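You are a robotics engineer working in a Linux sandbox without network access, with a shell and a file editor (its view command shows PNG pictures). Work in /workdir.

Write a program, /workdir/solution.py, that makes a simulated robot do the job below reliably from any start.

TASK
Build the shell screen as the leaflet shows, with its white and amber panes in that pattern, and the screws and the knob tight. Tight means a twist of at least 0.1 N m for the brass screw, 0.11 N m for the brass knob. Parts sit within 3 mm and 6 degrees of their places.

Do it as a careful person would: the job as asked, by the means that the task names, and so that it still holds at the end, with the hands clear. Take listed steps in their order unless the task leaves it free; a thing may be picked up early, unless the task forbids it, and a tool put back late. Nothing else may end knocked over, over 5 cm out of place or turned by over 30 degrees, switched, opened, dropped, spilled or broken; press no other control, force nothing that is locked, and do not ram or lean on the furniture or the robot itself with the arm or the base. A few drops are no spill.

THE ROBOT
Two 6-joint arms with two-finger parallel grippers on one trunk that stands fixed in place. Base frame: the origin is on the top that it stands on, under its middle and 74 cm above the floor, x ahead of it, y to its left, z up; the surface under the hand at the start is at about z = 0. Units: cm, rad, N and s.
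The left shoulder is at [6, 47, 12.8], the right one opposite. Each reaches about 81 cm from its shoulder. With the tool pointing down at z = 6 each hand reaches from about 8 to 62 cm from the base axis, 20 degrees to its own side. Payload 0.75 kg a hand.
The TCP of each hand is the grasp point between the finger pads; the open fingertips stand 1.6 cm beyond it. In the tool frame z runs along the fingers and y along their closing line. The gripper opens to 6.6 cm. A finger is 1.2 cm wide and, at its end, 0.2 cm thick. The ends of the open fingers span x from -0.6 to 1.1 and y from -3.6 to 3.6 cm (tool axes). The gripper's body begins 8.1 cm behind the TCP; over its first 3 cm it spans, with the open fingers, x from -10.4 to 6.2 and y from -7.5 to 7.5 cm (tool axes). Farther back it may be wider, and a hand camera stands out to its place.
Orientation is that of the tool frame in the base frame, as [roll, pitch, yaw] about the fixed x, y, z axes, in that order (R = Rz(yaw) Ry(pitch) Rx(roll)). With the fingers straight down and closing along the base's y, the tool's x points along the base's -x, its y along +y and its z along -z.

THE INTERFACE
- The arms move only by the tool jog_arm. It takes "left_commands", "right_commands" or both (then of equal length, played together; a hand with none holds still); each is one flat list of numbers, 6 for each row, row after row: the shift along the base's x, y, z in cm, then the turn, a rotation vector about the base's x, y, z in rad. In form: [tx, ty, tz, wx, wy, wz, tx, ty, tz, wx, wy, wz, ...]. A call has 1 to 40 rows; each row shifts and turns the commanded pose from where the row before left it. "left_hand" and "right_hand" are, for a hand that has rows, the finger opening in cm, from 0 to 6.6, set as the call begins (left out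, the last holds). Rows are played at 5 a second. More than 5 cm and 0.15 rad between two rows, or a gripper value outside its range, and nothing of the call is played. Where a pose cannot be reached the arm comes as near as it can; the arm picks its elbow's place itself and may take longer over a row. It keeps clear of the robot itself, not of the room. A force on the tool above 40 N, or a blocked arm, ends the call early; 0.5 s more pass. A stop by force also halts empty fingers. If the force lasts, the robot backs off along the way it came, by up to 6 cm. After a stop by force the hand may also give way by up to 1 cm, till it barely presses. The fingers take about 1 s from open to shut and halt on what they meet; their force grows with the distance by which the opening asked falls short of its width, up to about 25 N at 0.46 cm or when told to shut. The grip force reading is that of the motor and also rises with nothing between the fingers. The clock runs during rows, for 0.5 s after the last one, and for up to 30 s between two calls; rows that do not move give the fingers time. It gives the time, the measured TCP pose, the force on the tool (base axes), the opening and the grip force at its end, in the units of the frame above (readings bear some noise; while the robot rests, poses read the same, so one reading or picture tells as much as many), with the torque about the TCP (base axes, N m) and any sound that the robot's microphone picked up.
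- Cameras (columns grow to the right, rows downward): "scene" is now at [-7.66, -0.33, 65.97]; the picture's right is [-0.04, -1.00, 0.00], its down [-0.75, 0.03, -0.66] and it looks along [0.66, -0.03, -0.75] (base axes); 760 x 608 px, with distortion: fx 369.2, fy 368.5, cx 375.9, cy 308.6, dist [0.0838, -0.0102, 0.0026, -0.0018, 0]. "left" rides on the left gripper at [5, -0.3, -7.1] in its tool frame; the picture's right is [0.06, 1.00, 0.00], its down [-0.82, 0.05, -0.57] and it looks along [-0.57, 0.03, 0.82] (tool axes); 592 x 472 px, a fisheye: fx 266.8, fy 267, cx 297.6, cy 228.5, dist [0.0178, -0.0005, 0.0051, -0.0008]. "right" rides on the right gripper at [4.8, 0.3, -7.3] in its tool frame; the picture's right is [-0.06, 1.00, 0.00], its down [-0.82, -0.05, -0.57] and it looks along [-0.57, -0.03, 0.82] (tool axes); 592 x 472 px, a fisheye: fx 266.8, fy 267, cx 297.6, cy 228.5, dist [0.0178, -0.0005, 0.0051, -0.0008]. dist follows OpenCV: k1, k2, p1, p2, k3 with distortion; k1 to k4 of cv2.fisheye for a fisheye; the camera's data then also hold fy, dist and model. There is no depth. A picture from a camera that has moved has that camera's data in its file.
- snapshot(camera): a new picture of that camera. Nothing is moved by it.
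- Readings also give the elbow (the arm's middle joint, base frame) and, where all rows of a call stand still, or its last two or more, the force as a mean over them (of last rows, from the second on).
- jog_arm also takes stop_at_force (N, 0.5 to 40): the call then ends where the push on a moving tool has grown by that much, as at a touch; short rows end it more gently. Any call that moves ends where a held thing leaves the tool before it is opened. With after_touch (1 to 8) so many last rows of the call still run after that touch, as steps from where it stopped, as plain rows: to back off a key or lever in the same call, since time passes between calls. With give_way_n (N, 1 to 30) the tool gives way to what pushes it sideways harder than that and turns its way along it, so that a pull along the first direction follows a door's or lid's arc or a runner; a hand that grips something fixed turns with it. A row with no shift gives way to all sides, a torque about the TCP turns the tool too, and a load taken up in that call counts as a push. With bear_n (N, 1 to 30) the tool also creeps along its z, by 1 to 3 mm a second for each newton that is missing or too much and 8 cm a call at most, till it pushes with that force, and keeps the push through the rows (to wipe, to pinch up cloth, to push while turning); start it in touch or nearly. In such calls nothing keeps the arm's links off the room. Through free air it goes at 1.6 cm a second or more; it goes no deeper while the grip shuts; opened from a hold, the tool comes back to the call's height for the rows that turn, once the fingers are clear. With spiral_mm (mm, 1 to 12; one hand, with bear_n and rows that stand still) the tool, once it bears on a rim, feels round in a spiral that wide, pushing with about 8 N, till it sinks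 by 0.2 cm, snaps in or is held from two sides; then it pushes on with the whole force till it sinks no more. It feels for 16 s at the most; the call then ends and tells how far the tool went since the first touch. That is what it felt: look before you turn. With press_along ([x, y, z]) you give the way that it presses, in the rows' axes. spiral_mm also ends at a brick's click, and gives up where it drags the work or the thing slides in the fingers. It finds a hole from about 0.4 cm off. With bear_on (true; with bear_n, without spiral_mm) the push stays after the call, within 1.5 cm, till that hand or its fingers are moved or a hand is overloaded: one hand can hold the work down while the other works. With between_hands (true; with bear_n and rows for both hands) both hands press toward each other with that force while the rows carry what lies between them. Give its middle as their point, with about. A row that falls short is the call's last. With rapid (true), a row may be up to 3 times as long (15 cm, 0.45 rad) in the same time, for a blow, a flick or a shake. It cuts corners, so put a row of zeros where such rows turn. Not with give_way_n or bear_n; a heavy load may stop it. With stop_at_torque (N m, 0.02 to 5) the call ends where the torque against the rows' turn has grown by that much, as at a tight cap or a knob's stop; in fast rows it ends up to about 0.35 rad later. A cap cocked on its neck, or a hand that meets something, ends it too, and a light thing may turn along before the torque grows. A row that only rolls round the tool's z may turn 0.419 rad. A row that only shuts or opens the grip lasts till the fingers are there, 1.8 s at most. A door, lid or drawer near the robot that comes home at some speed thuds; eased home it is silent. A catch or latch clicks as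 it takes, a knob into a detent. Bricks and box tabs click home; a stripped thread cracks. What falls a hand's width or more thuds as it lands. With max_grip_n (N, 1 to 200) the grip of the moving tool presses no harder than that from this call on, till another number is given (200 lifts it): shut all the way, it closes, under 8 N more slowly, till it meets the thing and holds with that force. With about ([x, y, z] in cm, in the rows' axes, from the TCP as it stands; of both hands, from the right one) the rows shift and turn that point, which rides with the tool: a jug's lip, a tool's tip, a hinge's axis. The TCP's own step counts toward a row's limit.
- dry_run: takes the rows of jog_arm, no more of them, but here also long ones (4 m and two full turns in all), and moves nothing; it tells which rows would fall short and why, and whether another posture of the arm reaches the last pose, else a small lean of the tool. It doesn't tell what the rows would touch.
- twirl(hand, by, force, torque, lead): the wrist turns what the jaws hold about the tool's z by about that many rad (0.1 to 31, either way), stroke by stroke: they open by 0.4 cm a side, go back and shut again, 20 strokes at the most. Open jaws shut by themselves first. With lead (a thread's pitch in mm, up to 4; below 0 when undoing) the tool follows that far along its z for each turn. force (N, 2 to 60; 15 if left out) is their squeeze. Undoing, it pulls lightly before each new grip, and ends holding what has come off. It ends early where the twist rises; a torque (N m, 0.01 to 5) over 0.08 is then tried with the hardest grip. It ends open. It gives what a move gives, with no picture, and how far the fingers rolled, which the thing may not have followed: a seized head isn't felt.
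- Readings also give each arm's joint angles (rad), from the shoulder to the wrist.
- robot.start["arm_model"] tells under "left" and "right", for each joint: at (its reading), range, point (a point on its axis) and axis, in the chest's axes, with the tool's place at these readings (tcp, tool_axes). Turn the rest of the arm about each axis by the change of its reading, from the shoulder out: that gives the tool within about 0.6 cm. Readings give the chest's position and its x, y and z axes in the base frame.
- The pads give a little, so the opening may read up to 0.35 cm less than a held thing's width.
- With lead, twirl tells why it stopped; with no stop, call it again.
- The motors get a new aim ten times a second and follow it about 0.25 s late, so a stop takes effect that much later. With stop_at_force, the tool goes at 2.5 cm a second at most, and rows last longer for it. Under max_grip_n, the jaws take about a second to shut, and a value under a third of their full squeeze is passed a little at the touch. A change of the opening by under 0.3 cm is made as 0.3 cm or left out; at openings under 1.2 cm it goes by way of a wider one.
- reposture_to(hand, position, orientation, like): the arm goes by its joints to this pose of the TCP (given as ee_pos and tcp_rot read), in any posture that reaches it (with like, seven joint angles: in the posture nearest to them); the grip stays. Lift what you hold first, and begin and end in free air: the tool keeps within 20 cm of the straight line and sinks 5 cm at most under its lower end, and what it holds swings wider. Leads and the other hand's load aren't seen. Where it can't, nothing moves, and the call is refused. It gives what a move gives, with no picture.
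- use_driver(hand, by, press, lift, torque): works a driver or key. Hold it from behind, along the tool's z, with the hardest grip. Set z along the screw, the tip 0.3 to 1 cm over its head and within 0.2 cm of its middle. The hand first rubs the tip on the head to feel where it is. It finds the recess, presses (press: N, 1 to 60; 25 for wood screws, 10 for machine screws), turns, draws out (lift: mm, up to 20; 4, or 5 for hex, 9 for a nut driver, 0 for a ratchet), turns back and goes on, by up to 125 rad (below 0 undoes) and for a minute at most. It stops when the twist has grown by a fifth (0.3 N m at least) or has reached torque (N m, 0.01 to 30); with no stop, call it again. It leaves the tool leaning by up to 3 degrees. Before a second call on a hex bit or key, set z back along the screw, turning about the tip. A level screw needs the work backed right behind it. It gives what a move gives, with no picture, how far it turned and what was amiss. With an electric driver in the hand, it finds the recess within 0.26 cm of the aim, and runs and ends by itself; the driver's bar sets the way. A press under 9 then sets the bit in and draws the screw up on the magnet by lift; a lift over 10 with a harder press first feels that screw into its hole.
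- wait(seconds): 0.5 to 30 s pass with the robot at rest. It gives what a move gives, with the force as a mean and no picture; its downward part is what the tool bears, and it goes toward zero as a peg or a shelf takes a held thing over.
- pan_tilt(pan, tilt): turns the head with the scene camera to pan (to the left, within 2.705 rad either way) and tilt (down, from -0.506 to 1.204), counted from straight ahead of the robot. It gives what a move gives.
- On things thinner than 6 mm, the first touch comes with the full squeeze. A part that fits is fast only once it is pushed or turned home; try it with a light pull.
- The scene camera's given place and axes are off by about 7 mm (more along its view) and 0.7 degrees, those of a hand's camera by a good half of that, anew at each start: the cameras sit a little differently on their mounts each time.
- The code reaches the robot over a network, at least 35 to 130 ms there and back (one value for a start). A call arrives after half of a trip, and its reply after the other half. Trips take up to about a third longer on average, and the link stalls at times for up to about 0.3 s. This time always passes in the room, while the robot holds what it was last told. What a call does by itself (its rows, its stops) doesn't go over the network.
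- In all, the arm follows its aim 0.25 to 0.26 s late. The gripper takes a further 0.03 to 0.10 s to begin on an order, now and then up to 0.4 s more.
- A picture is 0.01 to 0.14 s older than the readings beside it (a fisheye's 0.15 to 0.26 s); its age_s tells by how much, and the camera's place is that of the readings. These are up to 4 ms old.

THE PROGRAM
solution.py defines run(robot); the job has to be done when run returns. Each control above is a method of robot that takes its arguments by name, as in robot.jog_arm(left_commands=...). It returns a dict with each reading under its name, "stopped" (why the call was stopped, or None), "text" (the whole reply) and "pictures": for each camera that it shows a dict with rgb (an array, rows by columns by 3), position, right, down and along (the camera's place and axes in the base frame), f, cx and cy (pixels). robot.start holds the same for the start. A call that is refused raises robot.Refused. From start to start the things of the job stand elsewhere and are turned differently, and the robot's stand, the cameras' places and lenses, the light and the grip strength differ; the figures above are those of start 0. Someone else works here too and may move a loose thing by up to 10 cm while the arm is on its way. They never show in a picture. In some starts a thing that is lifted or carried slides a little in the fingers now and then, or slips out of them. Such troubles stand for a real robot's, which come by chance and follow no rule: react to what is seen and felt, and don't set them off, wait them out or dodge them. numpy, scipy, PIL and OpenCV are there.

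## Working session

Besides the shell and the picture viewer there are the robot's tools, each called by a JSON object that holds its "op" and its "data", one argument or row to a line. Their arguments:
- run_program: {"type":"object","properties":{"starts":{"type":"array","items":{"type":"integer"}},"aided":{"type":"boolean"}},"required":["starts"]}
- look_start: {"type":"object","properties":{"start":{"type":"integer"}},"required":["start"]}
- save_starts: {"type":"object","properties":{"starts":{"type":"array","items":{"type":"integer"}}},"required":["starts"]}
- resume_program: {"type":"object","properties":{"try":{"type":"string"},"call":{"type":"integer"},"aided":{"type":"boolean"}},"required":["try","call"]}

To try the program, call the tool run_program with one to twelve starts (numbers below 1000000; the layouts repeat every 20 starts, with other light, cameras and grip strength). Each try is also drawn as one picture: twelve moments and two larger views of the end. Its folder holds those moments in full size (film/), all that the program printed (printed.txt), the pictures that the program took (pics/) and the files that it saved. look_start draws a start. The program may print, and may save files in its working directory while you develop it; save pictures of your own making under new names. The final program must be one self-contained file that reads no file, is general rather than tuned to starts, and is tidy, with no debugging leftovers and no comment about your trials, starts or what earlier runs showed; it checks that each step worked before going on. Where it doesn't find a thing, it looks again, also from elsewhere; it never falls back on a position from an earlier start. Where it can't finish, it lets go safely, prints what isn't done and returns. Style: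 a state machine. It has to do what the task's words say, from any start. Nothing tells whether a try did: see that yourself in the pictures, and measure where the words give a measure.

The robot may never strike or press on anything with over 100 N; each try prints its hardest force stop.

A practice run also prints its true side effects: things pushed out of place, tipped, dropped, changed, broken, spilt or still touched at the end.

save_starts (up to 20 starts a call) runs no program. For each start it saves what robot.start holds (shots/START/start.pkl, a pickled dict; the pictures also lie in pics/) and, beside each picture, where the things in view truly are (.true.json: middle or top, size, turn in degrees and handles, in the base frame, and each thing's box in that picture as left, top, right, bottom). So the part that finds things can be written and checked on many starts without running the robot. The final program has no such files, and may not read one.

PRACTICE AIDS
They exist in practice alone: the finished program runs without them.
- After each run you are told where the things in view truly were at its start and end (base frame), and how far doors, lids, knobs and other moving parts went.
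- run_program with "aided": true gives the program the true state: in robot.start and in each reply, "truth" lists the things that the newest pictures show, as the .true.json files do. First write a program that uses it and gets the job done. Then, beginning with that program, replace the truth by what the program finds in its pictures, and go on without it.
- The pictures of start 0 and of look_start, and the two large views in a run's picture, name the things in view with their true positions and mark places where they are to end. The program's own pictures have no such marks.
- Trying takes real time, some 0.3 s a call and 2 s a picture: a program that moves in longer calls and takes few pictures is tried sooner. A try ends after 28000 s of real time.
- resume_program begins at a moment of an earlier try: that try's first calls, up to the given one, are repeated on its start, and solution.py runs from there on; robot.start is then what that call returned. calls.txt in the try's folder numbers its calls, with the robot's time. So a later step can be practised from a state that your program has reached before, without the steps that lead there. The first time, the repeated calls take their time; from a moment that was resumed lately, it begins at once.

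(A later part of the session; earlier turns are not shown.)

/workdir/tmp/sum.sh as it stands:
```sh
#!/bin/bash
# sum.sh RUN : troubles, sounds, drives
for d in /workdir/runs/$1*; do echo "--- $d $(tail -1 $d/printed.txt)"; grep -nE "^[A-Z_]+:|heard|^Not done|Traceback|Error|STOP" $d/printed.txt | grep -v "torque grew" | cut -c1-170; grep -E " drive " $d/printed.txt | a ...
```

{"op": "run_program", "data": {
  "starts": [63,67,70,71,72,82]
}}

```text
start 63: the program ran to its end; ended at 1851 s after 847 calls; force stops 0; side effects: none; picture: runs/064_start63/film.png
truly, at the start (base frame, cm): screen frame middle [32.9, -2.7, 8.4], turned 91.0 degrees; white pane middle [22.3, 29.7, 3.4], turned -87.0 degrees; amber pane middle [34.2, 30.4, 3.4], turned -87.0 degrees; white pane middle [26.2, 29.9, 3.4], turned -87.0 degrees; amber pane middle [38.2, 30.6, 3.4], turned -87.0 degrees; white pane middle [30.2, 30.1, 3.4], turned -87.0 degrees; amber pane middle [42.2, 30.8, 3.4], turned -87.0 degrees; grooved post middle [26.9, 18.9, 8.3], turned -87.0 degrees; grooved post middle [38.9, 19.6, 8.3], turned -87.0 degrees; cross bar middle [34.6, -29.5, 1.2], turned -90.0 degrees; cross bar middle [29.8, -29.2, 1.2], turned -99.0 degrees; cross bar middle [25.0, -28.8, 1.2], turned -92.0 degrees; top rail middle [33.1, -22.6, 1.9], turned -4.0 degrees; brass screw middle [41.6, -36.2, 1.4], turned -94.0 degrees; brass screw middle [41.4, -39.7, 1.4], turned -94.0 degrees; brass knob middle [41.6, -30.0, 1.8], turned -94.0 degrees
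truly, at the end (base frame, cm): screen frame middle [23.7, -3.0, 8.4], turned 162.0 degrees; white pane middle [17.4, -0.9, 6.0], turned -18.0 degrees; amber pane middle [30.0, -5.1, 13.6], turned -19.0 degrees; white pane middle [30.0, -5.0, 6.0], turned -18.0 degrees; amber pane middle [17.3, -1.0, 13.6], turned -18.0 degrees; white pane middle [23.7, -3.0, 13.6], turned -18.0 degrees; amber pane middle [23.7, -3.0, 6.0], turned -17.0 degrees; grooved post middle [20.5, -2.0, 8.9], turned -18.0 degrees; grooved post middle [26.9, -4.0, 8.9], turned -18.0 degrees; cross bar middle [23.7, -3.0, 9.8], turned 162.0 degrees; cross bar middle [17.3, -0.9, 9.8], turned 162.0 degrees; cross bar middle [30.0, -5.1, 9.8], turned 162.0 degrees; top rail middle [23.7, -3.0, 17.6], turned -18.0 degrees; brass screw middle [33.7, -6.3, 17.2], turned 24.0 degrees; brass screw middle [13.6, 0.2, 17.2], turned 26.0 degrees; brass knob middle [23.7, -3.0, 19.2], turned -151.0 degrees
,-2.97,20.62|-0.3,0.7,-133.6) w 4.08 []
   #828 fit 34 score 0.81 at (23.72,-2.74,-0.02|0.0,0.2,-17.2) moved [0.02 -0.01 -0.01|-0.0 -0.0 -0.0] sd [0.01 0.01 0.01|0.0 0.1 0.0]
   #829 right -> (23.70,-2.83,20.12|0.0,-0.0,-133.5) err [-0.02 -0.06 0.08|0.2 -0.1 -0.0] F [-0.1, 0.9, -1.1] w 4.08 
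   #830 grip (0,) w 2.51 force 32.9
   #831 dip 0.60 (23.69,-2.87,20.20|0.1,0.1,-133.6) F [-1.6, -5.2, 0.4]
   #832 roll (2.85, 0.2) {'stop_at_torque': 0.14} -> False at 2.84 Tz 0.040 (23.69,-2.90,20.11|0.3,0.1,-99.6) w 2.51 
   #833 grip (4.0600000000000005,) w 4.0 force 0.1
   #834 dip -0.40 (23.66,-2.91,20.53|0.3,0.6,-99.9) F [2.5, 7.8, 2.3]
   #835 roll (-2.85, 0.4) {} -> False at -2.85 Tz -0.006 (23.74,-3.03,20.52|-0.1,0.5,-133.7) w 4.0 []
   #836 fit 34 score 0.81 at (23.71,-2.71,-0.00|0.0,0.2,-17.2) moved [-0.02 0.02 0.01|0.0 0.0 -0.0] sd [0.01 0.01 0.01|0.0 0.1 0.0]
   #837 right -> (23.69,-2.81,20.12|0.0,-0.0,-133.7) err [0.01 -0.04 0.04|-0.1 -0.1 0.2] F [1.8, 3.7, 0.3] w 4.0 
   #838 grip (0,) w 2.52 force 33.1
   #839 dip 0.60 (23.73,-2.86,20.16|0.1,-0.0,-133.5) F [1.7, 2.0, 5.3]
   #840 jog_arm STOP stopped in row 14 (right hand): the torque grew by the amount asked; the commanded pose is now the measured on 
   #840 roll (2.85, 0.2) {'stop_at_torque': 0.14} -> True at -0.39 Tz -0.261 (23.73,-2.77,20.10|-0.1,-0.4,85.5) w 2.5 
   #841 jog_arm STOP stopped in row 3 (right hand): the torque grew by the amount asked; the commanded pose is now the measured one 
   #841 roll (2.85, 0.1) {'stop_at_torque': 0.14} -> True at -0.20 Tz -0.264 (23.72,-2.84,20.09|0.1,-0.2,74.8) w 2.46 
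   #842 grip (4.0600000000000005,) w 4.06 force 0.1
   #843 dip -0.40 (23.70,-2.89,20.17|0.1,-0.2,75.8) F [2.8, 5.5, 2.3]
   #844 right -> (23.70,-2.89,23.17|0.1,-0.2,75.8) err [-0.02 -0.17 0.10|-0.2 -0.1 -0.1] F [-3.2, -10.2, -6.4] w 4.06 
== #844 t=1842 CHECK step 17 knob frame (23.71,-2.72,-0.01|0.0,0.2,-17.2)
   #845 right -> (23.87,-2.78,23.42|0.0,0.2,-17.2) err [0.13 0.12 -0.17|0.3 0.2 1.1] F [5.7, 12.0, 6.1] w 4.06 
   #846 fit 34 score 0.89 at (23.73,-2.71,-0.06|0.1,0.2,-17.2) moved [0.02 0.01 -0.05|0.1 0.0 0.0] sd [0.04 0.01 0.02|0.0 0.1 0.1]
   #846 fit KNOB score 1.00 at (23.75,-2.85,17.70|0.1,0.2,-17.2) moved [-0.00 -0.01 -0.12|0.0 -0.0 0.0] sd [0.05 0.02 0.09|0.5 1.1 0.6]
   #847 right -> (22.00,-31.00,26.00|0.0,-0.0,34.4) err [0.07 0.04 0.16|0.1 -0.4 0.4] F [2.1, 2.6, 1.3] w 4.06 
== #847 t=1851 FINISH step 18 knob frame (23.70,-2.82,-0.01|0.0,0.2,-17.2)
calls 847 real 2542

start 67: the program ran to its end; ended at 2095 s after 974 calls; force stops 0; side effects: none; picture: runs/064_start67/film.png
truly, at the start (base frame, cm): screen frame middle [41.2, -2.1, 8.4], turned 105.0 degrees; white pane middle [23.8, 31.6, 3.4], turned -91.0 degrees; amber pane middle [35.8, 31.5, 3.4], turned -91.0 degrees; white pane middle [27.8, 31.5, 3.4], turned -91.0 degrees; amber pane middle [39.8, 31.4, 3.4], turned -91.0 degrees; white pane middle [31.8, 31.5, 3.4], turned -91.0 degrees; amber pane middle [43.8, 31.4, 3.4], turned -91.0 degrees; grooved post middle [27.7, 20.5, 8.3], turned -91.0 degrees; grooved post middle [39.7, 20.4, 8.3], turned -91.0 degrees; cross bar middle [35.2, -30.7, 1.2], turned -83.0 degrees; cross bar middle [30.4, -30.9, 1.2], turned -92.0 degrees; cross bar middle [25.6, -31.2, 1.2], turned -85.0 degrees; top rail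 middle [32.8, -24.0, 1.9], turned 3.0 degrees; brass screw middle [43.0, -36.5, 1.4], turned -87.0 degrees; brass screw middle [43.2, -40.0, 1.4], turned -87.0 degrees; brass knob middle [42.2, -30.3, 1.8], turned -87.0 degrees
truly, at the end (base frame, cm): screen frame middle [23.7, -3.5, 8.4], turned 163.0 degrees; amber pane middle [30.0, -5.5, 13.6], turned -18.0 degrees; white pane middle [17.3, -1.5, 6.0], turned -17.0 degrees; grooved post middle [20.5, -2.6, 8.9], turned -17.0 degrees; grooved post middle [26.9, -4.5, 8.9], turned -17.0 degrees; cross bar middle [17.3, -1.6, 9.8], turned 163.0 degrees; top rail middle [23.7, -3.5, 17.6], turned -17.0 degrees; brass screw middle [13.6, -0.4, 17.2], turned 41.0 degrees; brass screw middle [33.8, -6.7, 17.2], turned 45.0 degrees; brass knob middle [23.7, -3.5, 19.2], turned -124.0 degrees; stubby screwdriver middle [29.5, -39.1, 2.1], turned 3.0 degrees; pane rack middle [33.6, 27.0, 1.2], turned -91.0 degrees; rail tray middle [33.0, -31.9, 0.7], turned -87.0 degrees
3] sd [0.02 0.01 0.01|0.0 0.1 0.0]
   #955 right -> (23.23,-3.45,20.13|0.0,-0.0,-130.8) err [0.04 -0.10 0.10|-0.1 0.0 0.1] F [-3.6, -9.9, -6.8] w 4.06 
   #956 right -> (23.23,-3.45,20.13|0.0,-0.0,-130.8) err [-0.00 -0.00 -0.01|-0.1 0.0 0.1] F [-2.0, -4.7, -4.1] w 4.06 
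   #957 grip (0,) w 2.48 force 33.1
   #958 dip 0.60 (23.08,-3.32,20.14|-0.2,-0.2,-130.7) F [-3.2, -6.3, 0.2]
   #959 roll (2.85, 0.2) {'stop_at_torque': 0.14} -> False at 2.85 Tz 0.033 (23.11,-3.35,20.03|-0.0,-0.1,-97.0) w 2.48 
   #960 grip (4.0600000000000005,) w 4.09 force 0.0
   #961 dip -0.40 (23.26,-3.45,20.31|0.0,0.3,-97.3) F [3.3, 9.0, 3.7]
   #962 roll (-2.85, 0.4) {} -> False at -2.85 Tz -0.005 (23.24,-3.58,20.08|-0.2,-0.2,-131.1) w 4.09 []
   #963 fit 34 score 0.73 at (23.28,-3.41,0.00|-0.0,-0.0,-16.6) moved [-0.00 -0.03 -0.00|0.0 -0.0 -0.0] sd [0.02 0.01 0.01|0.0 0.1 0.0]
   #964 right -> (23.20,-3.48,20.13|0.0,-0.0,-131.2) err [-0.04 -0.05 -0.04|-0.0 0.1 -0.1] F [0.0, 0.7, 0.6] w 4.09 
   #965 grip (0,) w 2.51 force 32.9
   #966 dip 0.60 (23.02,-3.39,20.12|-0.3,-0.2,-131.1) F [-3.2, -3.8, 0.3]
   #967 jog_arm STOP stopped in row 14 (right hand): the torque grew by the amount asked; the commanded pose is now the measured on 
   #967 roll (2.85, 0.2) {'stop_at_torque': 0.14} -> True at -0.47 Tz -0.198 (23.12,-3.19,20.08|0.0,-0.7,92.8) w 2.51 
   #968 jog_arm STOP stopped in row 3 (right hand): the torque grew by the amount asked; the commanded pose is now the measured one 
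   #968 roll (2.85, 0.1) {'stop_at_torque': 0.14} -> True at -0.41 Tz -0.222 (23.13,-3.20,20.08|0.1,-0.7,89.5) w 2.51 
   #969 grip (4.0600000000000005,) w 4.03 force 0.1
   #970 dip -0.40 (23.16,-3.20,20.23|-0.1,-0.9,90.5) F [0.6, 0.7, -1.2]
   #971 right -> (23.16,-3.20,23.23|-0.1,-0.9,90.5) err [-0.03 -0.08 -0.15|-0.3 0.1 0.1] F [0.6, 1.1, -1.4] w 4.03 
== #971 t=2085 CHECK step 17 knob frame (23.27,-3.41,0.00|-0.0,0.0,-16.6)
   #972 right -> (23.37,-3.44,23.43|-0.0,0.0,-16.6) err [0.04 0.08 -0.19|0.3 0.2 1.1] F [2.2, 9.2, 2.9] w 4.03 
   #973 fit 34 score 0.87 at (23.15,-3.10,-0.02|0.2,0.1,-16.6) moved [-0.20 0.26 -0.02|0.2 0.1 -0.1] sd [0.05 0.01 0.02|0.0 0.1 0.0]
   #973 fit KNOB score 1.00 at (23.17,-3.26,17.81|-0.0,-0.2,-16.7) moved [-0.04 0.00 -0.02|-0.0 -0.2 -0.0] sd [0.02 0.01 0.07|0.5 1.0 0.6]
   #974 right -> (22.00,-31.00,26.00|0.0,-0.0,34.4) err [0.03 -0.03 0.24|0.5 -0.3 0.7] F [1.2, 0.4, 1.6] w 4.03 
== #974 t=2096 FINISH step 18 knob frame (23.21,-3.28,0.00|-0.0,0.0,-16.7)
calls 974 real 2835

start 70: the program ran to its end; ended at 1749 s after 812 calls; force stops 0; side effects: none; picture: runs/064_start70/film.png
truly, at the start (base frame, cm): screen frame middle [32.9, -3.3, 8.4], turned 178.0 degrees; white pane middle [23.5, 31.9, 3.4], turned -100.0 degrees; amber pane middle [35.3, 29.8, 3.4], turned -100.0 degrees; white pane middle [27.5, 31.2, 3.4], turned -100.0 degrees; amber pane middle [39.3, 29.2, 3.4], turned -100.0 degrees; white pane middle [31.4, 30.5, 3.4], turned -100.0 degrees; amber pane middle [43.2, 28.5, 3.4], turned -100.0 degrees; grooved post middle [25.6, 20.4, 8.3], turned -100.0 degrees; grooved post middle [37.4, 18.3, 8.3], turned -100.0 degrees; cross bar middle [36.3, -29.4, 1.2], turned -91.0 degrees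; cross bar middle [31.5, -28.9, 1.2], turned -100.0 degrees; cross bar middle [26.7, -28.5, 1.2], turned -93.0 degrees; top rail middle [34.9, -22.4, 1.9], turned -5.0 degrees; brass screw middle [43.2, -36.2, 1.4], turned -95.0 degrees; brass screw middle [42.9, -39.7, 1.4], turned -95.0 degrees; brass knob middle [43.2, -30.0, 1.8], turned -95.0 degrees
truly, at the end (base frame, cm): screen frame middle [23.3, -3.0, 8.4], turned 166.0 degrees; white pane middle [16.9, -1.4, 6.0], turned -14.0 degrees; amber pane middle [29.8, -4.6, 13.6], turned -13.0 degrees; white pane middle [29.8, -4.5, 6.0], turned -14.0 degrees; amber pane middle [16.9, -1.4, 13.6], turned -14.0 degrees; white pane middle [23.4, -3.0, 13.6], turned -14.0 degrees; amber pane middle [23.4, -3.0, 6.0], turned -14.0 degrees; grooved post middle [20.1, -2.2, 8.9], turned -14.0 degrees; grooved post middle [26.6, -3.8, 8.9], turned -14.0 degrees; cross bar middle [29.8, -4.6, 9.8], turned 167.0 degrees; cross bar middle [16.9, -1.4, 9.8], turned 166.0 degrees; cross bar middle [23.4, -3.0, 9.8], turned 166.0 degrees; top rail middle [23.4, -3.0, 17.6], turned -14.0 degrees; brass screw middle [33.6, -5.5, 17.2], turned 35.0 degrees; brass screw middle [13.1, -0.5, 17.2], turned 33.0 degrees; brass knob middle [23.4, -3.0, 19.2], turned -146.0 degrees
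0.00|-0.0 0.0 -0.0] sd [0.01 0.01 0.01|0.0 0.1 0.0]
   #793 right -> (23.30,-2.99,20.15|0.0,-0.0,-124.4) err [0.02 0.02 -0.09|-0.3 0.2 0.4] F [0.0, 0.6, -0.5] w 4.1 
   #794 grip (0,) w 2.5 force 33.1
   #795 dip 0.60 (23.37,-3.00,20.06|0.1,-0.2,-124.1) F [4.0, 8.8, 12.9]
   #796 roll (2.85, 0.2) {'stop_at_torque': 0.14} -> False at 2.85 Tz 0.022 (23.32,-3.01,19.97|0.1,-0.2,-90.4) w 2.5 
   #797 grip (4.0600000000000005,) w 4.02 force 0.0
   #798 dip -0.40 (23.32,-3.03,20.33|0.1,0.1,-90.6) F [-1.4, -1.6, -2.1]
   #799 roll (-2.85, 0.4) {} -> False at -2.85 Tz -0.055 (23.25,-3.09,20.10|-0.3,-0.1,-124.4) w 4.02 []
   #800 fit 34 score 0.85 at (23.41,-2.89,0.02|0.0,-0.1,-13.6) moved [0.03 0.01 0.00|0.0 -0.0 0.0] sd [0.01 0.01 0.01|0.0 0.1 0.0]
   #801 right -> (23.32,-2.98,20.15|0.0,-0.0,-124.4) err [-0.05 -0.14 0.14|0.0 0.1 0.1] F [0.4, 1.1, 0.1] w 4.02 
   #802 right -> (23.32,-2.98,20.15|0.0,-0.0,-124.4) err [0.06 -0.02 0.02|0.1 -0.1 -0.4] F [2.6, 3.9, 2.0] w 4.02 
   #803 grip (0,) w 2.54 force 33.3
   #804 dip 0.60 (23.37,-3.00,20.18|-0.2,0.2,-124.9) F [2.0, 5.5, 8.1]
   #805 jog_arm STOP stopped in row 14 (right hand): the torque grew by the amount asked; the commanded pose is now the measured on 
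   #805 roll (2.85, 0.2) {'stop_at_torque': 0.14} -> True at -0.39 Tz -0.235 (23.35,-3.05,20.14|0.0,-0.3,94.8) w 2.54 
   #806 jog_arm STOP stopped in row 3 (right hand): the torque grew by the amount asked; the commanded pose is now the measured one 
   #806 roll (2.85, 0.1) {'stop_at_torque': 0.14} -> True at -0.33 Tz -0.224 (23.34,-3.05,20.14|0.1,-0.3,91.3) w 2.54 
   #807 grip (4.0600000000000005,) w 4.02 force 0.0
   #808 dip -0.40 (23.34,-3.03,20.11|0.1,-0.4,92.1) F [5.7, 11.5, 5.1]
   #809 right -> (23.34,-3.03,23.11|0.1,-0.4,92.1) err [-0.08 -0.16 0.05|-0.0 -0.0 0.1] F [-1.0, -4.9, -4.3] w 4.02 
== #809 t=1739 CHECK step 17 knob frame (23.40,-2.89,0.02|0.0,-0.1,-13.6)
   #810 right -> (23.47,-2.93,23.45|0.0,-0.1,-13.6) err [0.00 0.00 0.03|0.2 -0.0 1.0] F [-2.7, -7.1, -5.9] w 4.02 
   #811 fit 34 score 0.90 at (23.32,-3.00,0.01|0.1,-0.0,-13.7) moved [-0.06 -0.12 -0.02|0.0 0.0 -0.0] sd [0.05 0.01 0.02|0.0 0.1 0.0]
   #811 fit KNOB score 1.00 at (23.30,-3.04,17.81|0.0,-0.1,-13.7) moved [-0.01 0.00 -0.04|-0.0 -0.1 -0.0] sd [0.06 0.02 0.11|0.5 1.1 0.6]
   #812 right -> (22.00,-31.00,26.00|0.0,-0.0,34.4) err [-0.02 0.06 0.17|0.5 -0.3 0.5] F [1.4, 1.8, 1.5] w 4.02 
== #812 t=1749 FINISH step 18 knob frame (23.34,-3.04,0.02|0.0,-0.1,-13.7)
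calls 812 real 2407

start 71: the program ran to its end; ended at 2511 s after 1188 calls; force stops 0; side effects: none; picture: runs/064_start71/film.png
truly, at the start (base frame, cm): screen frame middle [35.5, 2.2, 8.4], turned -20.0 degrees; white pane middle [24.2, 31.6, 3.4], turned -92.0 degrees; amber pane middle [36.2, 31.1, 3.4], turned -92.0 degrees; white pane middle [28.2, 31.5, 3.4], turned -92.0 degrees; amber pane middle [40.2, 31.0, 3.4], turned -92.0 degrees; white pane middle [32.2, 31.3, 3.4], turned -92.0 degrees; amber pane middle [44.2, 30.8, 3.4], turned -92.0 degrees; grooved post middle [27.8, 20.5, 8.3], turned -92.0 degrees; grooved post middle [39.8, 20.0, 8.3], turned -92.0 degrees; cross bar middle [35.1, -33.5, 1.2], turned -89.0 degrees; cross bar middle [30.3, -33.2, 1.2], turned -98.0 degrees; cross bar middle [25.5, -32.9, 1.2], turned -91.0 degrees; top rail middle [33.5, -26.6, 1.9], turned -3.0 degrees; brass screw middle [42.3, -40.1, 1.4], turned -93.0 degrees; brass screw middle [42.1, -43.6, 1.4], turned -93.0 degrees; brass knob middle [42.1, -33.9, 1.8], turned -93.0 degrees
truly, at the end (base frame, cm): screen frame middle [23.9, -2.9, 8.4], turned 162.0 degrees; white pane middle [30.2, -4.9, 6.0], turned 161.0 degrees; amber pane middle [23.9, -2.8, 6.0], turned 162.0 degrees; white pane middle [17.5, -0.8, 6.0], turned 162.0 degrees; white pane middle [23.9, -2.8, 13.6], turned 162.0 degrees; grooved post middle [27.0, -3.9, 8.9], turned 162.0 degrees; grooved post middle [20.7, -1.8, 8.9], turned 162.0 degrees; cross bar middle [30.2, -4.9, 9.8], turned -19.0 degrees; cross bar middle [23.9, -2.8, 9.8], turned -18.0 degrees; cross bar middle [17.6, -0.8, 9.8], turned -18.0 degrees; top rail middle [23.8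, -2.9, 17.6], turned 162.0 degrees; brass screw middle [33.9, -6.2, 17.2], turned -145.0 degrees; brass screw middle [13.8, 0.4, 17.2], turned -137.0 degrees; brass knob middle [58.6, -49.4, 1.8], turned -117.0 degrees; pane rack middle [33.8, 26.8, 1.2], turned -92.0 degrees; stubby screwdriver middle [44.3, -51.8, 2.1], turned -26.0 degrees
3.8]
   #1176 fit 1 score 0.62 at (38.40,19.37,1.09|6.5,-1.7,-89.6) moved [-0.02 0.01 -0.02|0.3 0.2 1.0] sd [0.08 0.13 0.20|4.5 2.1 3.0]
   #1178 fit 1 score 0.49 at (38.31,19.37,1.30|6.4,-1.2,-89.1) moved [0.01 -0.06 0.21|-0.1 0.5 0.5] sd [0.07 0.13 0.20|4.5 1.8 2.6]
   #1179 dry every row is in reach
   #1180 left -> (38.31,19.52,9.45|0.0,-0.0,-89.1) err [0.20 -0.20 -0.26|0.3 -0.2 -0.2] F [-2.1, 2.8, -1.3] w 5.59 
   #1181 fit 1 score 0.29 at (38.00,19.84,0.92|0.3,-1.5,-89.0) moved [-0.48 -0.30 -0.38|0.3 -1.5 0.1] sd [0.10 0.08 0.28|3.4 3.8 7.5]
   #1181 fit 1 score 0.31 at (38.35,19.47,1.25|-0.1,0.2,-85.9) moved [-0.10 0.04 -0.05|-0.1 0.2 3.2] sd [0.08 0.11 0.27|4.5 2.0 2.0]
   #1181 fit 1 score 0.32 at (38.37,19.84,0.99|0.1,-1.9,-50.1) moved [-0.29 0.38 -0.31|0.0 -1.9 -6.0] sd [0.08 0.13 0.26|4.5 2.8 2.7]
   #1181 fit 1 score 0.63 at (37.95,19.97,1.02|-0.1,0.4,0.1) moved [-0.35 0.61 -0.28|-0.1 0.4 -0.8] sd [0.10 0.15 0.27|4.5 2.6 1.7]
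   #1181 fit 1 score 0.40 at (38.45,19.21,1.28|-0.0,-0.4,48.9) moved [-0.02 -0.21 -0.02|-0.0 -0.4 2.9] sd [0.12 0.12 0.26|4.5 4.1 2.7]
   #1181 fit 1 score 0.50 at (38.00,19.97,0.94|0.0,5.5,89.4) moved [0.61 0.30 -0.35|0.1 5.5 -1.5] sd [0.13 0.10 0.29|4.5 3.6 2.3]
   #1181 fit 1 score 0.37 at (37.95,20.11,0.75|0.4,1.3,138.3) moved [0.78 -0.29 -0.55|0.3 1.3 2.4] sd [0.11 0.13 0.23|4.4 3.7 2.7]
   #1181 fit 1 score 0.53 at (38.24,19.95,0.97|-0.1,-0.8,178.2) moved [0.06 -0.58 -0.33|-0.1 -0.8 -2.7] sd [0.13 0.15 0.30|4.6 3.2 2.3]
   #1181 fit 1 score 0.24 at (38.62,19.87,1.00|0.3,0.5,-131.9) moved [-0.57 -0.13 -0.30|0.2 0.5 2.2] sd [0.07 0.16 0.31|4.6 2.1 3.1]
   #1182 dry every row is in reach
   #1183 left -> (37.80,19.97,9.17|0.0,-0.0,0.1) err [-0.06 0.19 -0.09|-0.1 0.1 0.2] F [-1.7, 2.7, -1.4] w 5.59 
== #1183 t=2500 GRASP step 17 knob frame (23.27,-2.93,-0.00|0.0,-0.0,-17.7)
   #1184 left -> (37.80,19.97,6.17|0.0,-0.0,0.1) err [0.02 -0.13 0.07|-0.4 -0.1 0.0] F [2.2, -3.0, 1.0] w 4.6 
   #1185 fit 1 score 0.48 at (37.83,19.79,1.01|0.0,-0.1,-0.9) moved [-0.13 -0.18 -0.01|0.0 -0.1 -1.0] sd [0.04 0.02 0.07|0.4 0.4 1.5]
GRASP: the knob is gone
== #1185 t=2502 GIVE_UP step 17 knob frame (23.27,-2.93,-0.00|0.0,-0.0,-17.7)
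   #1186 grip (6.1,) w 6.09 force 0.1
   #1187 grip (6.6,) w 6.6 force 0.1
   #1188 left -> (22.00,31.00,26.00|0.0,-0.0,-34.4) err [0.03 0.28 -0.09|0.1 -0.5 0.1] F [-0.8, 1.5, -3.6] w 6.09 
== #1188 t=2511 FINISH step 17 knob frame (23.27,-2.93,-0.00|0.0,-0.0,-17.7)
Not done: fit the knob
calls 1188 real 3059

start 72: the program ran to its end; ended at 2096 s after 955 calls; force stops 0; side effects: none; picture: runs/064_start72/film.png
truly, at the start (base frame, cm): screen frame middle [32.5, -2.8, 8.4], turned 61.0 degrees; white pane middle [24.3, 29.6, 3.4], turned -87.0 degrees; amber pane middle [36.3, 30.1, 3.4], turned -87.0 degrees; white pane middle [28.3, 29.7, 3.4], turned -87.0 degrees; amber pane middle [40.3, 30.3, 3.4], turned -87.0 degrees; white pane middle [32.3, 29.9, 3.4], turned -87.0 degrees; amber pane middle [44.2, 30.5, 3.4], turned -87.0 degrees; grooved post middle [28.8, 18.8, 8.3], turned -87.0 degrees; grooved post middle [40.8, 19.3, 8.3], turned -87.0 degrees; cross bar middle [34.3, -31.7, 1.2], turned -96.0 degrees; cross bar middle [29.6, -30.8, 1.2], turned -105.0 degrees; cross bar middle [24.9, -30.0, 1.2], turned -98.0 degrees; top rail middle [33.6, -24.7, 1.9], turned -10.0 degrees; brass screw middle [40.6, -39.1, 1.4], turned -100.0 degrees; brass screw middle [40.0, -42.6, 1.4], turned -100.0 degrees; brass knob middle [41.2, -33.0, 1.8], turned -100.0 degrees
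truly, at the end (base frame, cm): screen frame middle [23.6, -3.4, 8.4], turned 162.0 degrees; white pane middle [29.9, -5.4, 6.0], turned 162.0 degrees; amber pane middle [17.2, -1.3, 13.6], turned 162.0 degrees; white pane middle [17.2, -1.3, 6.0], turned 162.0 degrees; amber pane middle [29.9, -5.4, 13.6], turned 163.0 degrees; white pane middle [23.6, -3.3, 13.6], turned 162.0 degrees; amber pane middle [23.5, -3.3, 6.0], turned 162.0 degrees; grooved post middle [26.7, -4.4, 8.9], turned 162.0 degrees; grooved post middle [20.4, -2.3, 8.9], turned 162.0 degrees; cross bar middle [29.9, -5.4, 9.8], turned -18.0 degrees; cross bar middle [23.5, -3.3, 9.8], turned -18.0 degrees; cross bar middle [17.2, -1.3, 9.8], turned -18.0 degrees; top rail middle [23.5, -3.3, 17.6], turned 162.0 degrees; brass screw middle [13.5, -0.1, 17.2], turned -155.0 degrees; brass screw middle [33.6, -6.6, 17.2], turned -157.0 degrees; brass knob middle [23.5, -3.3, 19.2], turned -145.0 degrees
0] sd [0.01 0.01 0.01|0.0 0.1 0.0]
   #936 right -> (23.33,-3.23,20.14|0.0,-0.0,-126.8) err [0.01 0.00 0.12|0.4 -0.2 0.1] F [-3.5, -6.9, -5.4] w 4.08 
   #937 grip (0,) w 2.46 force 25.0
   #938 dip 0.60 (23.21,-3.09,20.29|-0.2,0.4,-126.6) F [-4.1, -8.1, -0.4]
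   #939 roll (2.85, 0.2) {'stop_at_torque': 0.14} -> False at 2.85 Tz 0.043 (23.17,-3.15,20.19|0.4,0.4,-92.5) w 2.46 
   #940 grip (4.0600000000000005,) w 4.08 force 0.0
   #941 dip -0.40 (23.32,-3.30,20.56|0.3,0.6,-92.8) F [-0.5, -0.8, -3.2]
   #942 roll (-2.85, 0.4) {} -> False at -2.84 Tz -0.003 (23.41,-3.26,20.63|-0.2,1.0,-127.0) w 4.08 []
   #943 fit 34 score 0.81 at (23.39,-3.13,-0.00|-0.0,-0.0,-18.2) moved [-0.01 0.02 -0.01|-0.0 -0.0 0.0] sd [0.01 0.01 0.01|0.0 0.1 0.0]
   #944 right -> (23.32,-3.20,20.14|0.0,-0.0,-126.9) err [0.01 -0.17 0.10|0.0 -0.0 0.1] F [0.9, 1.7, 0.2] w 4.08 
   #945 right -> (23.32,-3.20,20.14|0.0,-0.0,-126.9) err [0.07 0.00 -0.06|0.0 0.0 0.1] F [1.6, 2.9, 1.1] w 4.08 
   #946 grip (0,) w 2.48 force 24.9
   #947 dip 0.60 (23.23,-3.07,20.07|-0.1,-0.0,-126.9) F [-0.8, -0.2, 1.8]
   #948 jog_arm STOP stopped in row 13 (right hand): the torque grew by the amount asked; the commanded pose is now the measured on 
   #948 roll (2.85, 0.2) {'stop_at_torque': 0.14} -> True at -0.56 Tz -0.137 (23.29,-3.18,20.08|-0.1,-0.1,102.6) w 2.48 
   #949 jog_arm STOP stopped in row 3 (right hand): the torque grew by the amount asked; the commanded pose is now the measured one 
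   #949 roll (2.85, 0.1) {'stop_at_torque': 0.14} -> True at -0.53 Tz -0.142 (23.37,-3.24,20.07|-0.1,-0.1,100.9) w 2.46 
   #950 grip (4.0600000000000005,) w 4.05 force 0.1
   #951 dip -0.40 (23.34,-3.28,20.05|-0.1,0.0,101.5) F [2.5, 5.1, 2.2]
   #952 right -> (23.34,-3.28,23.05|-0.1,0.0,101.5) err [-0.06 -0.07 -0.01|0.1 0.1 0.0] F [-0.5, -0.8, -0.7] w 4.05 
== #952 t=2085 CHECK step 17 knob frame (23.38,-3.13,0.01|-0.0,-0.0,-18.2)
   #953 right -> (23.48,-3.15,23.44|-0.0,-0.0,-18.2) err [0.00 -0.01 0.00|0.4 -0.1 0.7] F [2.8, 7.4, 4.1] w 4.05 
   #954 fit 34 score 0.90 at (23.23,-3.07,-0.02|0.0,0.1,-18.2) moved [-0.17 0.01 -0.03|0.1 0.1 -0.0] sd [0.04 0.01 0.02|0.0 0.1 0.0]
   #954 fit KNOB score 1.00 at (23.23,-3.13,17.81|-0.0,-0.1,-18.2) moved [-0.04 -0.01 -0.03|0.0 -0.1 -0.0] sd [0.05 0.02 0.09|0.5 1.1 0.6]
   #955 right -> (22.00,-31.00,26.00|0.0,-0.0,34.4) err [-0.12 -0.02 0.08|0.4 -0.0 0.3] F [0.2, 0.4, -0.6] w 4.05 
== #955 t=2096 FINISH step 18 knob frame (23.27,-3.14,0.01|-0.0,-0.0,-18.2)
calls 955 real 2819

start 82: the program ran to its end; ended at 2074 s after 947 calls; force stops 0; side effects: none; picture: runs/064_start82/film.png
truly, at the start (base frame, cm): screen frame middle [34.7, 3.8, 8.4], turned -155.0 degrees; white pane middle [24.2, 35.4, 3.4], turned -99.0 degrees; amber pane middle [36.0, 33.5, 3.4], turned -99.0 degrees; white pane middle [28.1, 34.7, 3.4], turned -99.0 degrees; amber pane middle [40.0, 32.8, 3.4], turned -99.0 degrees; white pane middle [32.1, 34.1, 3.4], turned -99.0 degrees; amber pane middle [43.9, 32.2, 3.4], turned -99.0 degrees; grooved post middle [26.4, 23.9, 8.3], turned -99.0 degrees; grooved post middle [38.2, 22.0, 8.3], turned -99.0 degrees; cross bar middle [35.3, -21.6, 1.2], turned -90.0 degrees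; cross bar middle [30.6, -21.2, 1.2], turned -99.0 degrees; cross bar middle [25.8, -20.8, 1.2], turned -92.0 degrees; top rail middle [33.9, -14.6, 1.9], turned -4.0 degrees; brass screw middle [42.3, -28.3, 1.4], turned -94.0 degrees; brass screw middle [42.1, -31.8, 1.4], turned -94.0 degrees; brass knob middle [42.3, -22.1, 1.8], turned -94.0 degrees
truly, at the end (base frame, cm): screen frame middle [23.6, -2.2, 8.4], turned 163.0 degrees; white pane middle [17.2, -0.1, 6.0], turned -17.0 degrees; amber pane middle [29.9, -4.2, 13.6], turned -17.0 degrees; white pane middle [29.9, -4.1, 6.0], turned -18.0 degrees; amber pane middle [17.2, -0.2, 13.6], turned -18.0 degrees; white pane middle [23.6, -2.1, 13.6], turned -17.0 degrees; amber pane middle [23.5, -2.1, 6.0], turned -17.0 degrees; grooved post middle [20.4, -1.2, 8.9], turned -17.0 degrees; grooved post middle [26.8, -3.2, 8.9], turned -17.0 degrees; cross bar middle [23.6, -2.1, 9.8], turned 163.0 degrees; cross bar middle [29.9, -4.2, 9.8], turned 163.0 degrees; cross bar middle [17.2, -0.1, 9.8], turned 163.0 degrees; top rail middle [23.6, -2.1, 17.6], turned -18.0 degrees; brass screw middle [33.6, -5.3, 17.2], turned 23.0 degrees; brass screw middle [13.5, 1.0, 17.2], turned 23.0 degrees; brass knob middle [23.6, -2.1, 19.2], turned -164.0 degrees
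.1,-130.9) F [-2.2, -6.7, 1.2]
   #929 roll (2.85, 0.2) {'stop_at_torque': 0.14} -> False at 2.84 Tz 0.040 (23.51,-2.39,20.23|0.0,0.1,-96.3) w 2.46 
   #930 grip (4.0600000000000005,) w 4.06 force 0.0
   #931 dip -0.40 (23.54,-2.38,20.61|0.1,0.6,-96.6) F [2.6, 9.6, 2.5]
   #932 roll (-2.85, 0.4) {} -> False at -2.84 Tz -0.029 (23.53,-2.49,20.54|-0.1,0.3,-130.8) w 4.06 []
   #933 fit 34 score 0.78 at (23.63,-2.27,-0.00|-0.1,0.0,-18.1) moved [0.00 0.01 0.00|-0.0 -0.0 -0.0] sd [0.01 0.01 0.02|0.0 0.1 0.0]
   #934 right -> (23.57,-2.32,20.12|0.0,-0.0,-130.8) err [0.01 -0.15 0.20|0.1 -0.2 0.2] F [-3.4, -9.3, -6.7] w 4.06 
   #935 right -> (23.57,-2.32,20.12|0.0,-0.0,-130.8) err [-0.02 -0.06 0.20|0.1 0.0 -0.1] F [-3.8, -11.2, -6.2] w 4.06 
   #936 right -> (23.57,-2.32,20.12|0.0,-0.0,-130.8) err [0.03 0.12 0.19|0.5 -0.2 -0.1] F [1.4, 4.2, 0.5] w 4.06 
   #937 right -> (23.57,-2.32,20.12|0.0,-0.0,-130.8) err [-0.01 -0.10 0.01|-0.2 0.0 -0.1] F [-3.9, -9.8, -6.2] w 4.06 
   #938 grip (0,) w 2.48 force 33.2
   #939 dip 0.60 (23.53,-2.31,20.14|0.1,-0.4,-130.8) F [-1.2, -1.3, 3.7]
   #940 jog_arm STOP stopped in row 14 (right hand): the torque grew by the amount asked; the commanded pose is now the measured on 
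   #940 roll (2.85, 0.2) {'stop_at_torque': 0.14} -> True at -0.40 Tz -0.212 (23.53,-2.30,20.11|0.2,0.1,89.4) w 2.48 
   #941 jog_arm STOP stopped in row 3 (right hand): the torque grew by the amount asked; the commanded pose is now the measured one 
   #941 roll (2.85, 0.1) {'stop_at_torque': 0.14} -> True at -0.37 Tz -0.140 (23.53,-2.46,20.12|0.2,0.5,87.4) w 2.48 
   #942 grip (4.0600000000000005,) w 4.07 force 0.0
   #943 dip -0.40 (23.59,-2.35,20.18|0.0,0.1,88.6) F [4.1, 11.8, 5.2]
   #944 right -> (23.59,-2.35,23.18|0.0,0.1,88.6) err [-0.03 -0.01 -0.02|0.2 -0.1 0.0] F [-2.4, -6.7, -5.3] w 4.07 
== #944 t=2063 CHECK step 17 knob frame (23.63,-2.25,-0.01|-0.0,0.0,-18.1)
   #945 right -> (23.73,-2.27,23.42|-0.0,0.0,-18.1) err [-0.06 0.06 -0.00|0.1 -0.0 1.2] F [0.5, -0.6, -0.9] w 4.07 
   #946 fit 34 score 0.90 at (23.53,-2.31,-0.03|-0.0,0.0,-18.1) moved [-0.07 -0.09 -0.03|0.0 0.0 -0.0] sd [0.05 0.01 0.02|0.0 0.1 0.0]
   #946 fit KNOB score 1.00 at (23.53,-2.32,17.77|-0.0,-0.1,-18.2) moved [-0.03 0.00 -0.05|-0.0 -0.1 -0.0] sd [0.06 0.02 0.11|0.6 1.1 0.6]
   #947 right -> (22.00,-31.00,26.00|0.0,-0.0,34.4) err [0.11 0.18 0.02|0.5 -0.3 0.5] F [1.4, 1.6, -0.6] w 4.07 
== #947 t=2074 FINISH step 18 knob frame (23.55,-2.34,-0.01|-0.0,0.0,-18.1)
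calls 947 real 2818
```

```bash
cd /workdir && tmp/sum.sh 064 && grep -n "^==" runs/064_start71/printed.txt | cut -c1-110 | awk '/FIND|SEARCH|DRAG|RECOVER|GIVE/' 
```

```text
--- /workdir/runs/064_start63 calls 847 real 2542
#718:True #720:True #739:True #741:True 
--- /workdir/runs/064_start67 calls 974 real 2835
1126:TIGHTEN: the screwdriver has tilted in the fingers
1292:FASTEN: the frame is not where it was
#701:True #703:True #722:False #773:False #792:False #814:True #816:True 
--- /workdir/runs/064_start70 calls 812 real 2407
#686:True #688:True #700:True #702:True 
--- /workdir/runs/064_start71 calls 1188 real 3059
991:FASTEN: the frame is not where it was
1026:FASTEN: the fingers missed the screw
1310:GRASP: the knob is gone
1389:GRASP: the knob is gone
1457:GRASP: the knob is gone
1515:GRASP: the knob is gone
1573:GRASP: the knob is gone
1631:GRASP: the knob is gone
1689:GRASP: the knob is gone
1747:GRASP: the knob is gone
1805:GRASP: the knob is gone
1811:Not done: fit the knob
#761:False #779:True #781:True #800:True #802:True 
--- /workdir/runs/064_start72 calls 955 real 2819
547:GRASP: the cross bar is gone
1020:FASTEN: the frame is not where it was
#789:False #802:True #804:True #820:False #830:False #847:True #849:True 
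--- /workdir/runs/064_start82 calls 947 real 2818
961:STAND_UP: the screwdriver has to be taken anew
1104:TIGHTEN: the screwdriver has tilted in the fingers
#719:False #734:True #736:True #807:True #809:True 
51:== #49 t=113 FIND step 0 post frame (23.14,3.01,-0.01|0.0,-0.0,16.5)
131:== #81 t=177 FIND step 1 post frame (23.14,3.10,-0.01|0.0,-0.0,16.2)
209:== #116 t=243 FIND step 2 white pane frame (23.07,3.13,-0.01|0.0,-0.0,16.2)
259:== #145 t=301 FIND step 3 amber pane frame (23.19,3.08,-0.01|0.0,-0.0,16.3)
309:== #180 t=369 FIND step 4 white pane frame (23.05,3.09,-0.01|0.0,-0.0,16.5)
385:== #232 t=470 FIND step 5 cross bar frame (23.21,-2.77,-0.00|-0.0,-0.0,-15.7)
434:== #261 t=528 FIND step 6 cross bar frame (23.46,-2.74,0.01|-0.1,0.0,-15.5)
481:== #290 t=585 FIND step 7 cross bar frame (23.41,-2.68,0.01|-0.1,0.0,-15.4)
554:== #336 t=674 FIND step 8 amber pane frame (23.67,3.04,0.02|-0.0,-0.0,14.7)
612:== #384 t=770 FIND step 9 white pane frame (23.05,2.51,0.00|-0.0,0.0,14.6)
678:== #423 t=838 FIND step 10 amber pane frame (22.90,2.46,0.00|0.1,0.0,14.7)
754:== #474 t=936 FIND step 11 top rail frame (23.27,-2.84,0.00|-0.0,0.0,-13.7)
801:== #507 t=994 FIND step 12 screw frame (23.32,-2.97,-0.01|-0.0,0.0,-13.8)
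902:== #586 t=1195 FIND step 13 screw frame (23.05,-3.21,0.00|-0.1,-0.0,-11.3)
992:== #656 t=1364 RECOVER step 13 screw frame (23.05,-3.51,0.00|-0.1,-0.0,-11.5)
1027:== #688 t=1451 RECOVER step 13 screw frame (23.09,-2.83,-0.00|-0.0,-0.0,-17.6)
1050:== #705 t=1496 FIND step 14 screwdriver frame (23.23,-2.80,0.00|0.0,-0.0,-17.7)
1218:== #815 t=1760 FIND step 17 knob frame (23.37,-2.91,-0.01|0.1,0.0,-17.5)
1246:== #837 t=1814 SEARCH step 17 knob frame (23.37,-2.91,-0.01|0.1,0.0,-17.5)
1311:== #878 t=1899 RECOVER step 17 knob frame (23.37,-2.91,-0.01|0.1,0.0,-17.5)
1315:== #882 t=1908 SEARCH step 17 knob frame (23.27,-2.93,-0.00|0.0,-0.0,-17.7)
1390:== #925 t=1995 RECOVER step 17 knob frame (23.27,-2.93,-0.00|0.0,-0.0,-17.7)
1394:== #929 t=2004 SEARCH step 17 knob frame (23.27,-2.93,-0.00|0.0,-0.0,-17.7)
1458:== #969 t=2083 RECOVER step 17 knob frame (23.27,-2.93,-0.00|0.0,-0.0,-17.7)
1462:== #973 t=2092 SEARCH step 17 knob frame (23.27,-2.93,-0.00|0.0,-0.0,-17.7)
1516:== #1005 t=2153 RECOVER step 17 knob frame (23.27,-2.93,-0.00|0.0,-0.0,-17.7)
1520:== #1009 t=2163 SEARCH step 17 knob frame (23.26,-2.93,-0.00|0.0,-0.0,-17.7)
1574:== #1041 t=2223 RECOVER step 17 knob frame (23.26,-2.93,-0.00|0.0,-0.0,-17.7)
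1578:== #1045 t=2232 SEARCH step 17 knob frame (23.27,-2.93,-0.00|0.0,-0.0,-17.7)
1632:== #1077 t=2293 RECOVER step 17 knob frame (23.27,-2.93,-0.00|0.0,-0.0,-17.7)
1636:== #1081 t=2302 SEARCH step 17 knob frame (23.27,-2.93,-0.00|0.0,-0.0,-17.7)
1690:== #1113 t=2363 RECOVER step 17 knob frame (23.27,-2.93,-0.00|0.0,-0.0,-17.7)
1694:== #1117 t=2372 SEARCH step 17 knob frame (23.27,-2.93,-0.00|0.0,-0.0,-17.7)
1748:== #1149 t=2432 RECOVER step 17 knob frame (23.27,-2.93,-0.00|0.0,-0.0,-17.7)
1752:== #1153 t=2441 SEARCH step 17 knob frame (23.27,-2.93,-0.00|0.0,-0.0,-17.7)
1806:== #1185 t=2502 GIVE_UP step 17 knob frame (23.27,-2.93,-0.00|0.0,-0.0,-17.7)
```

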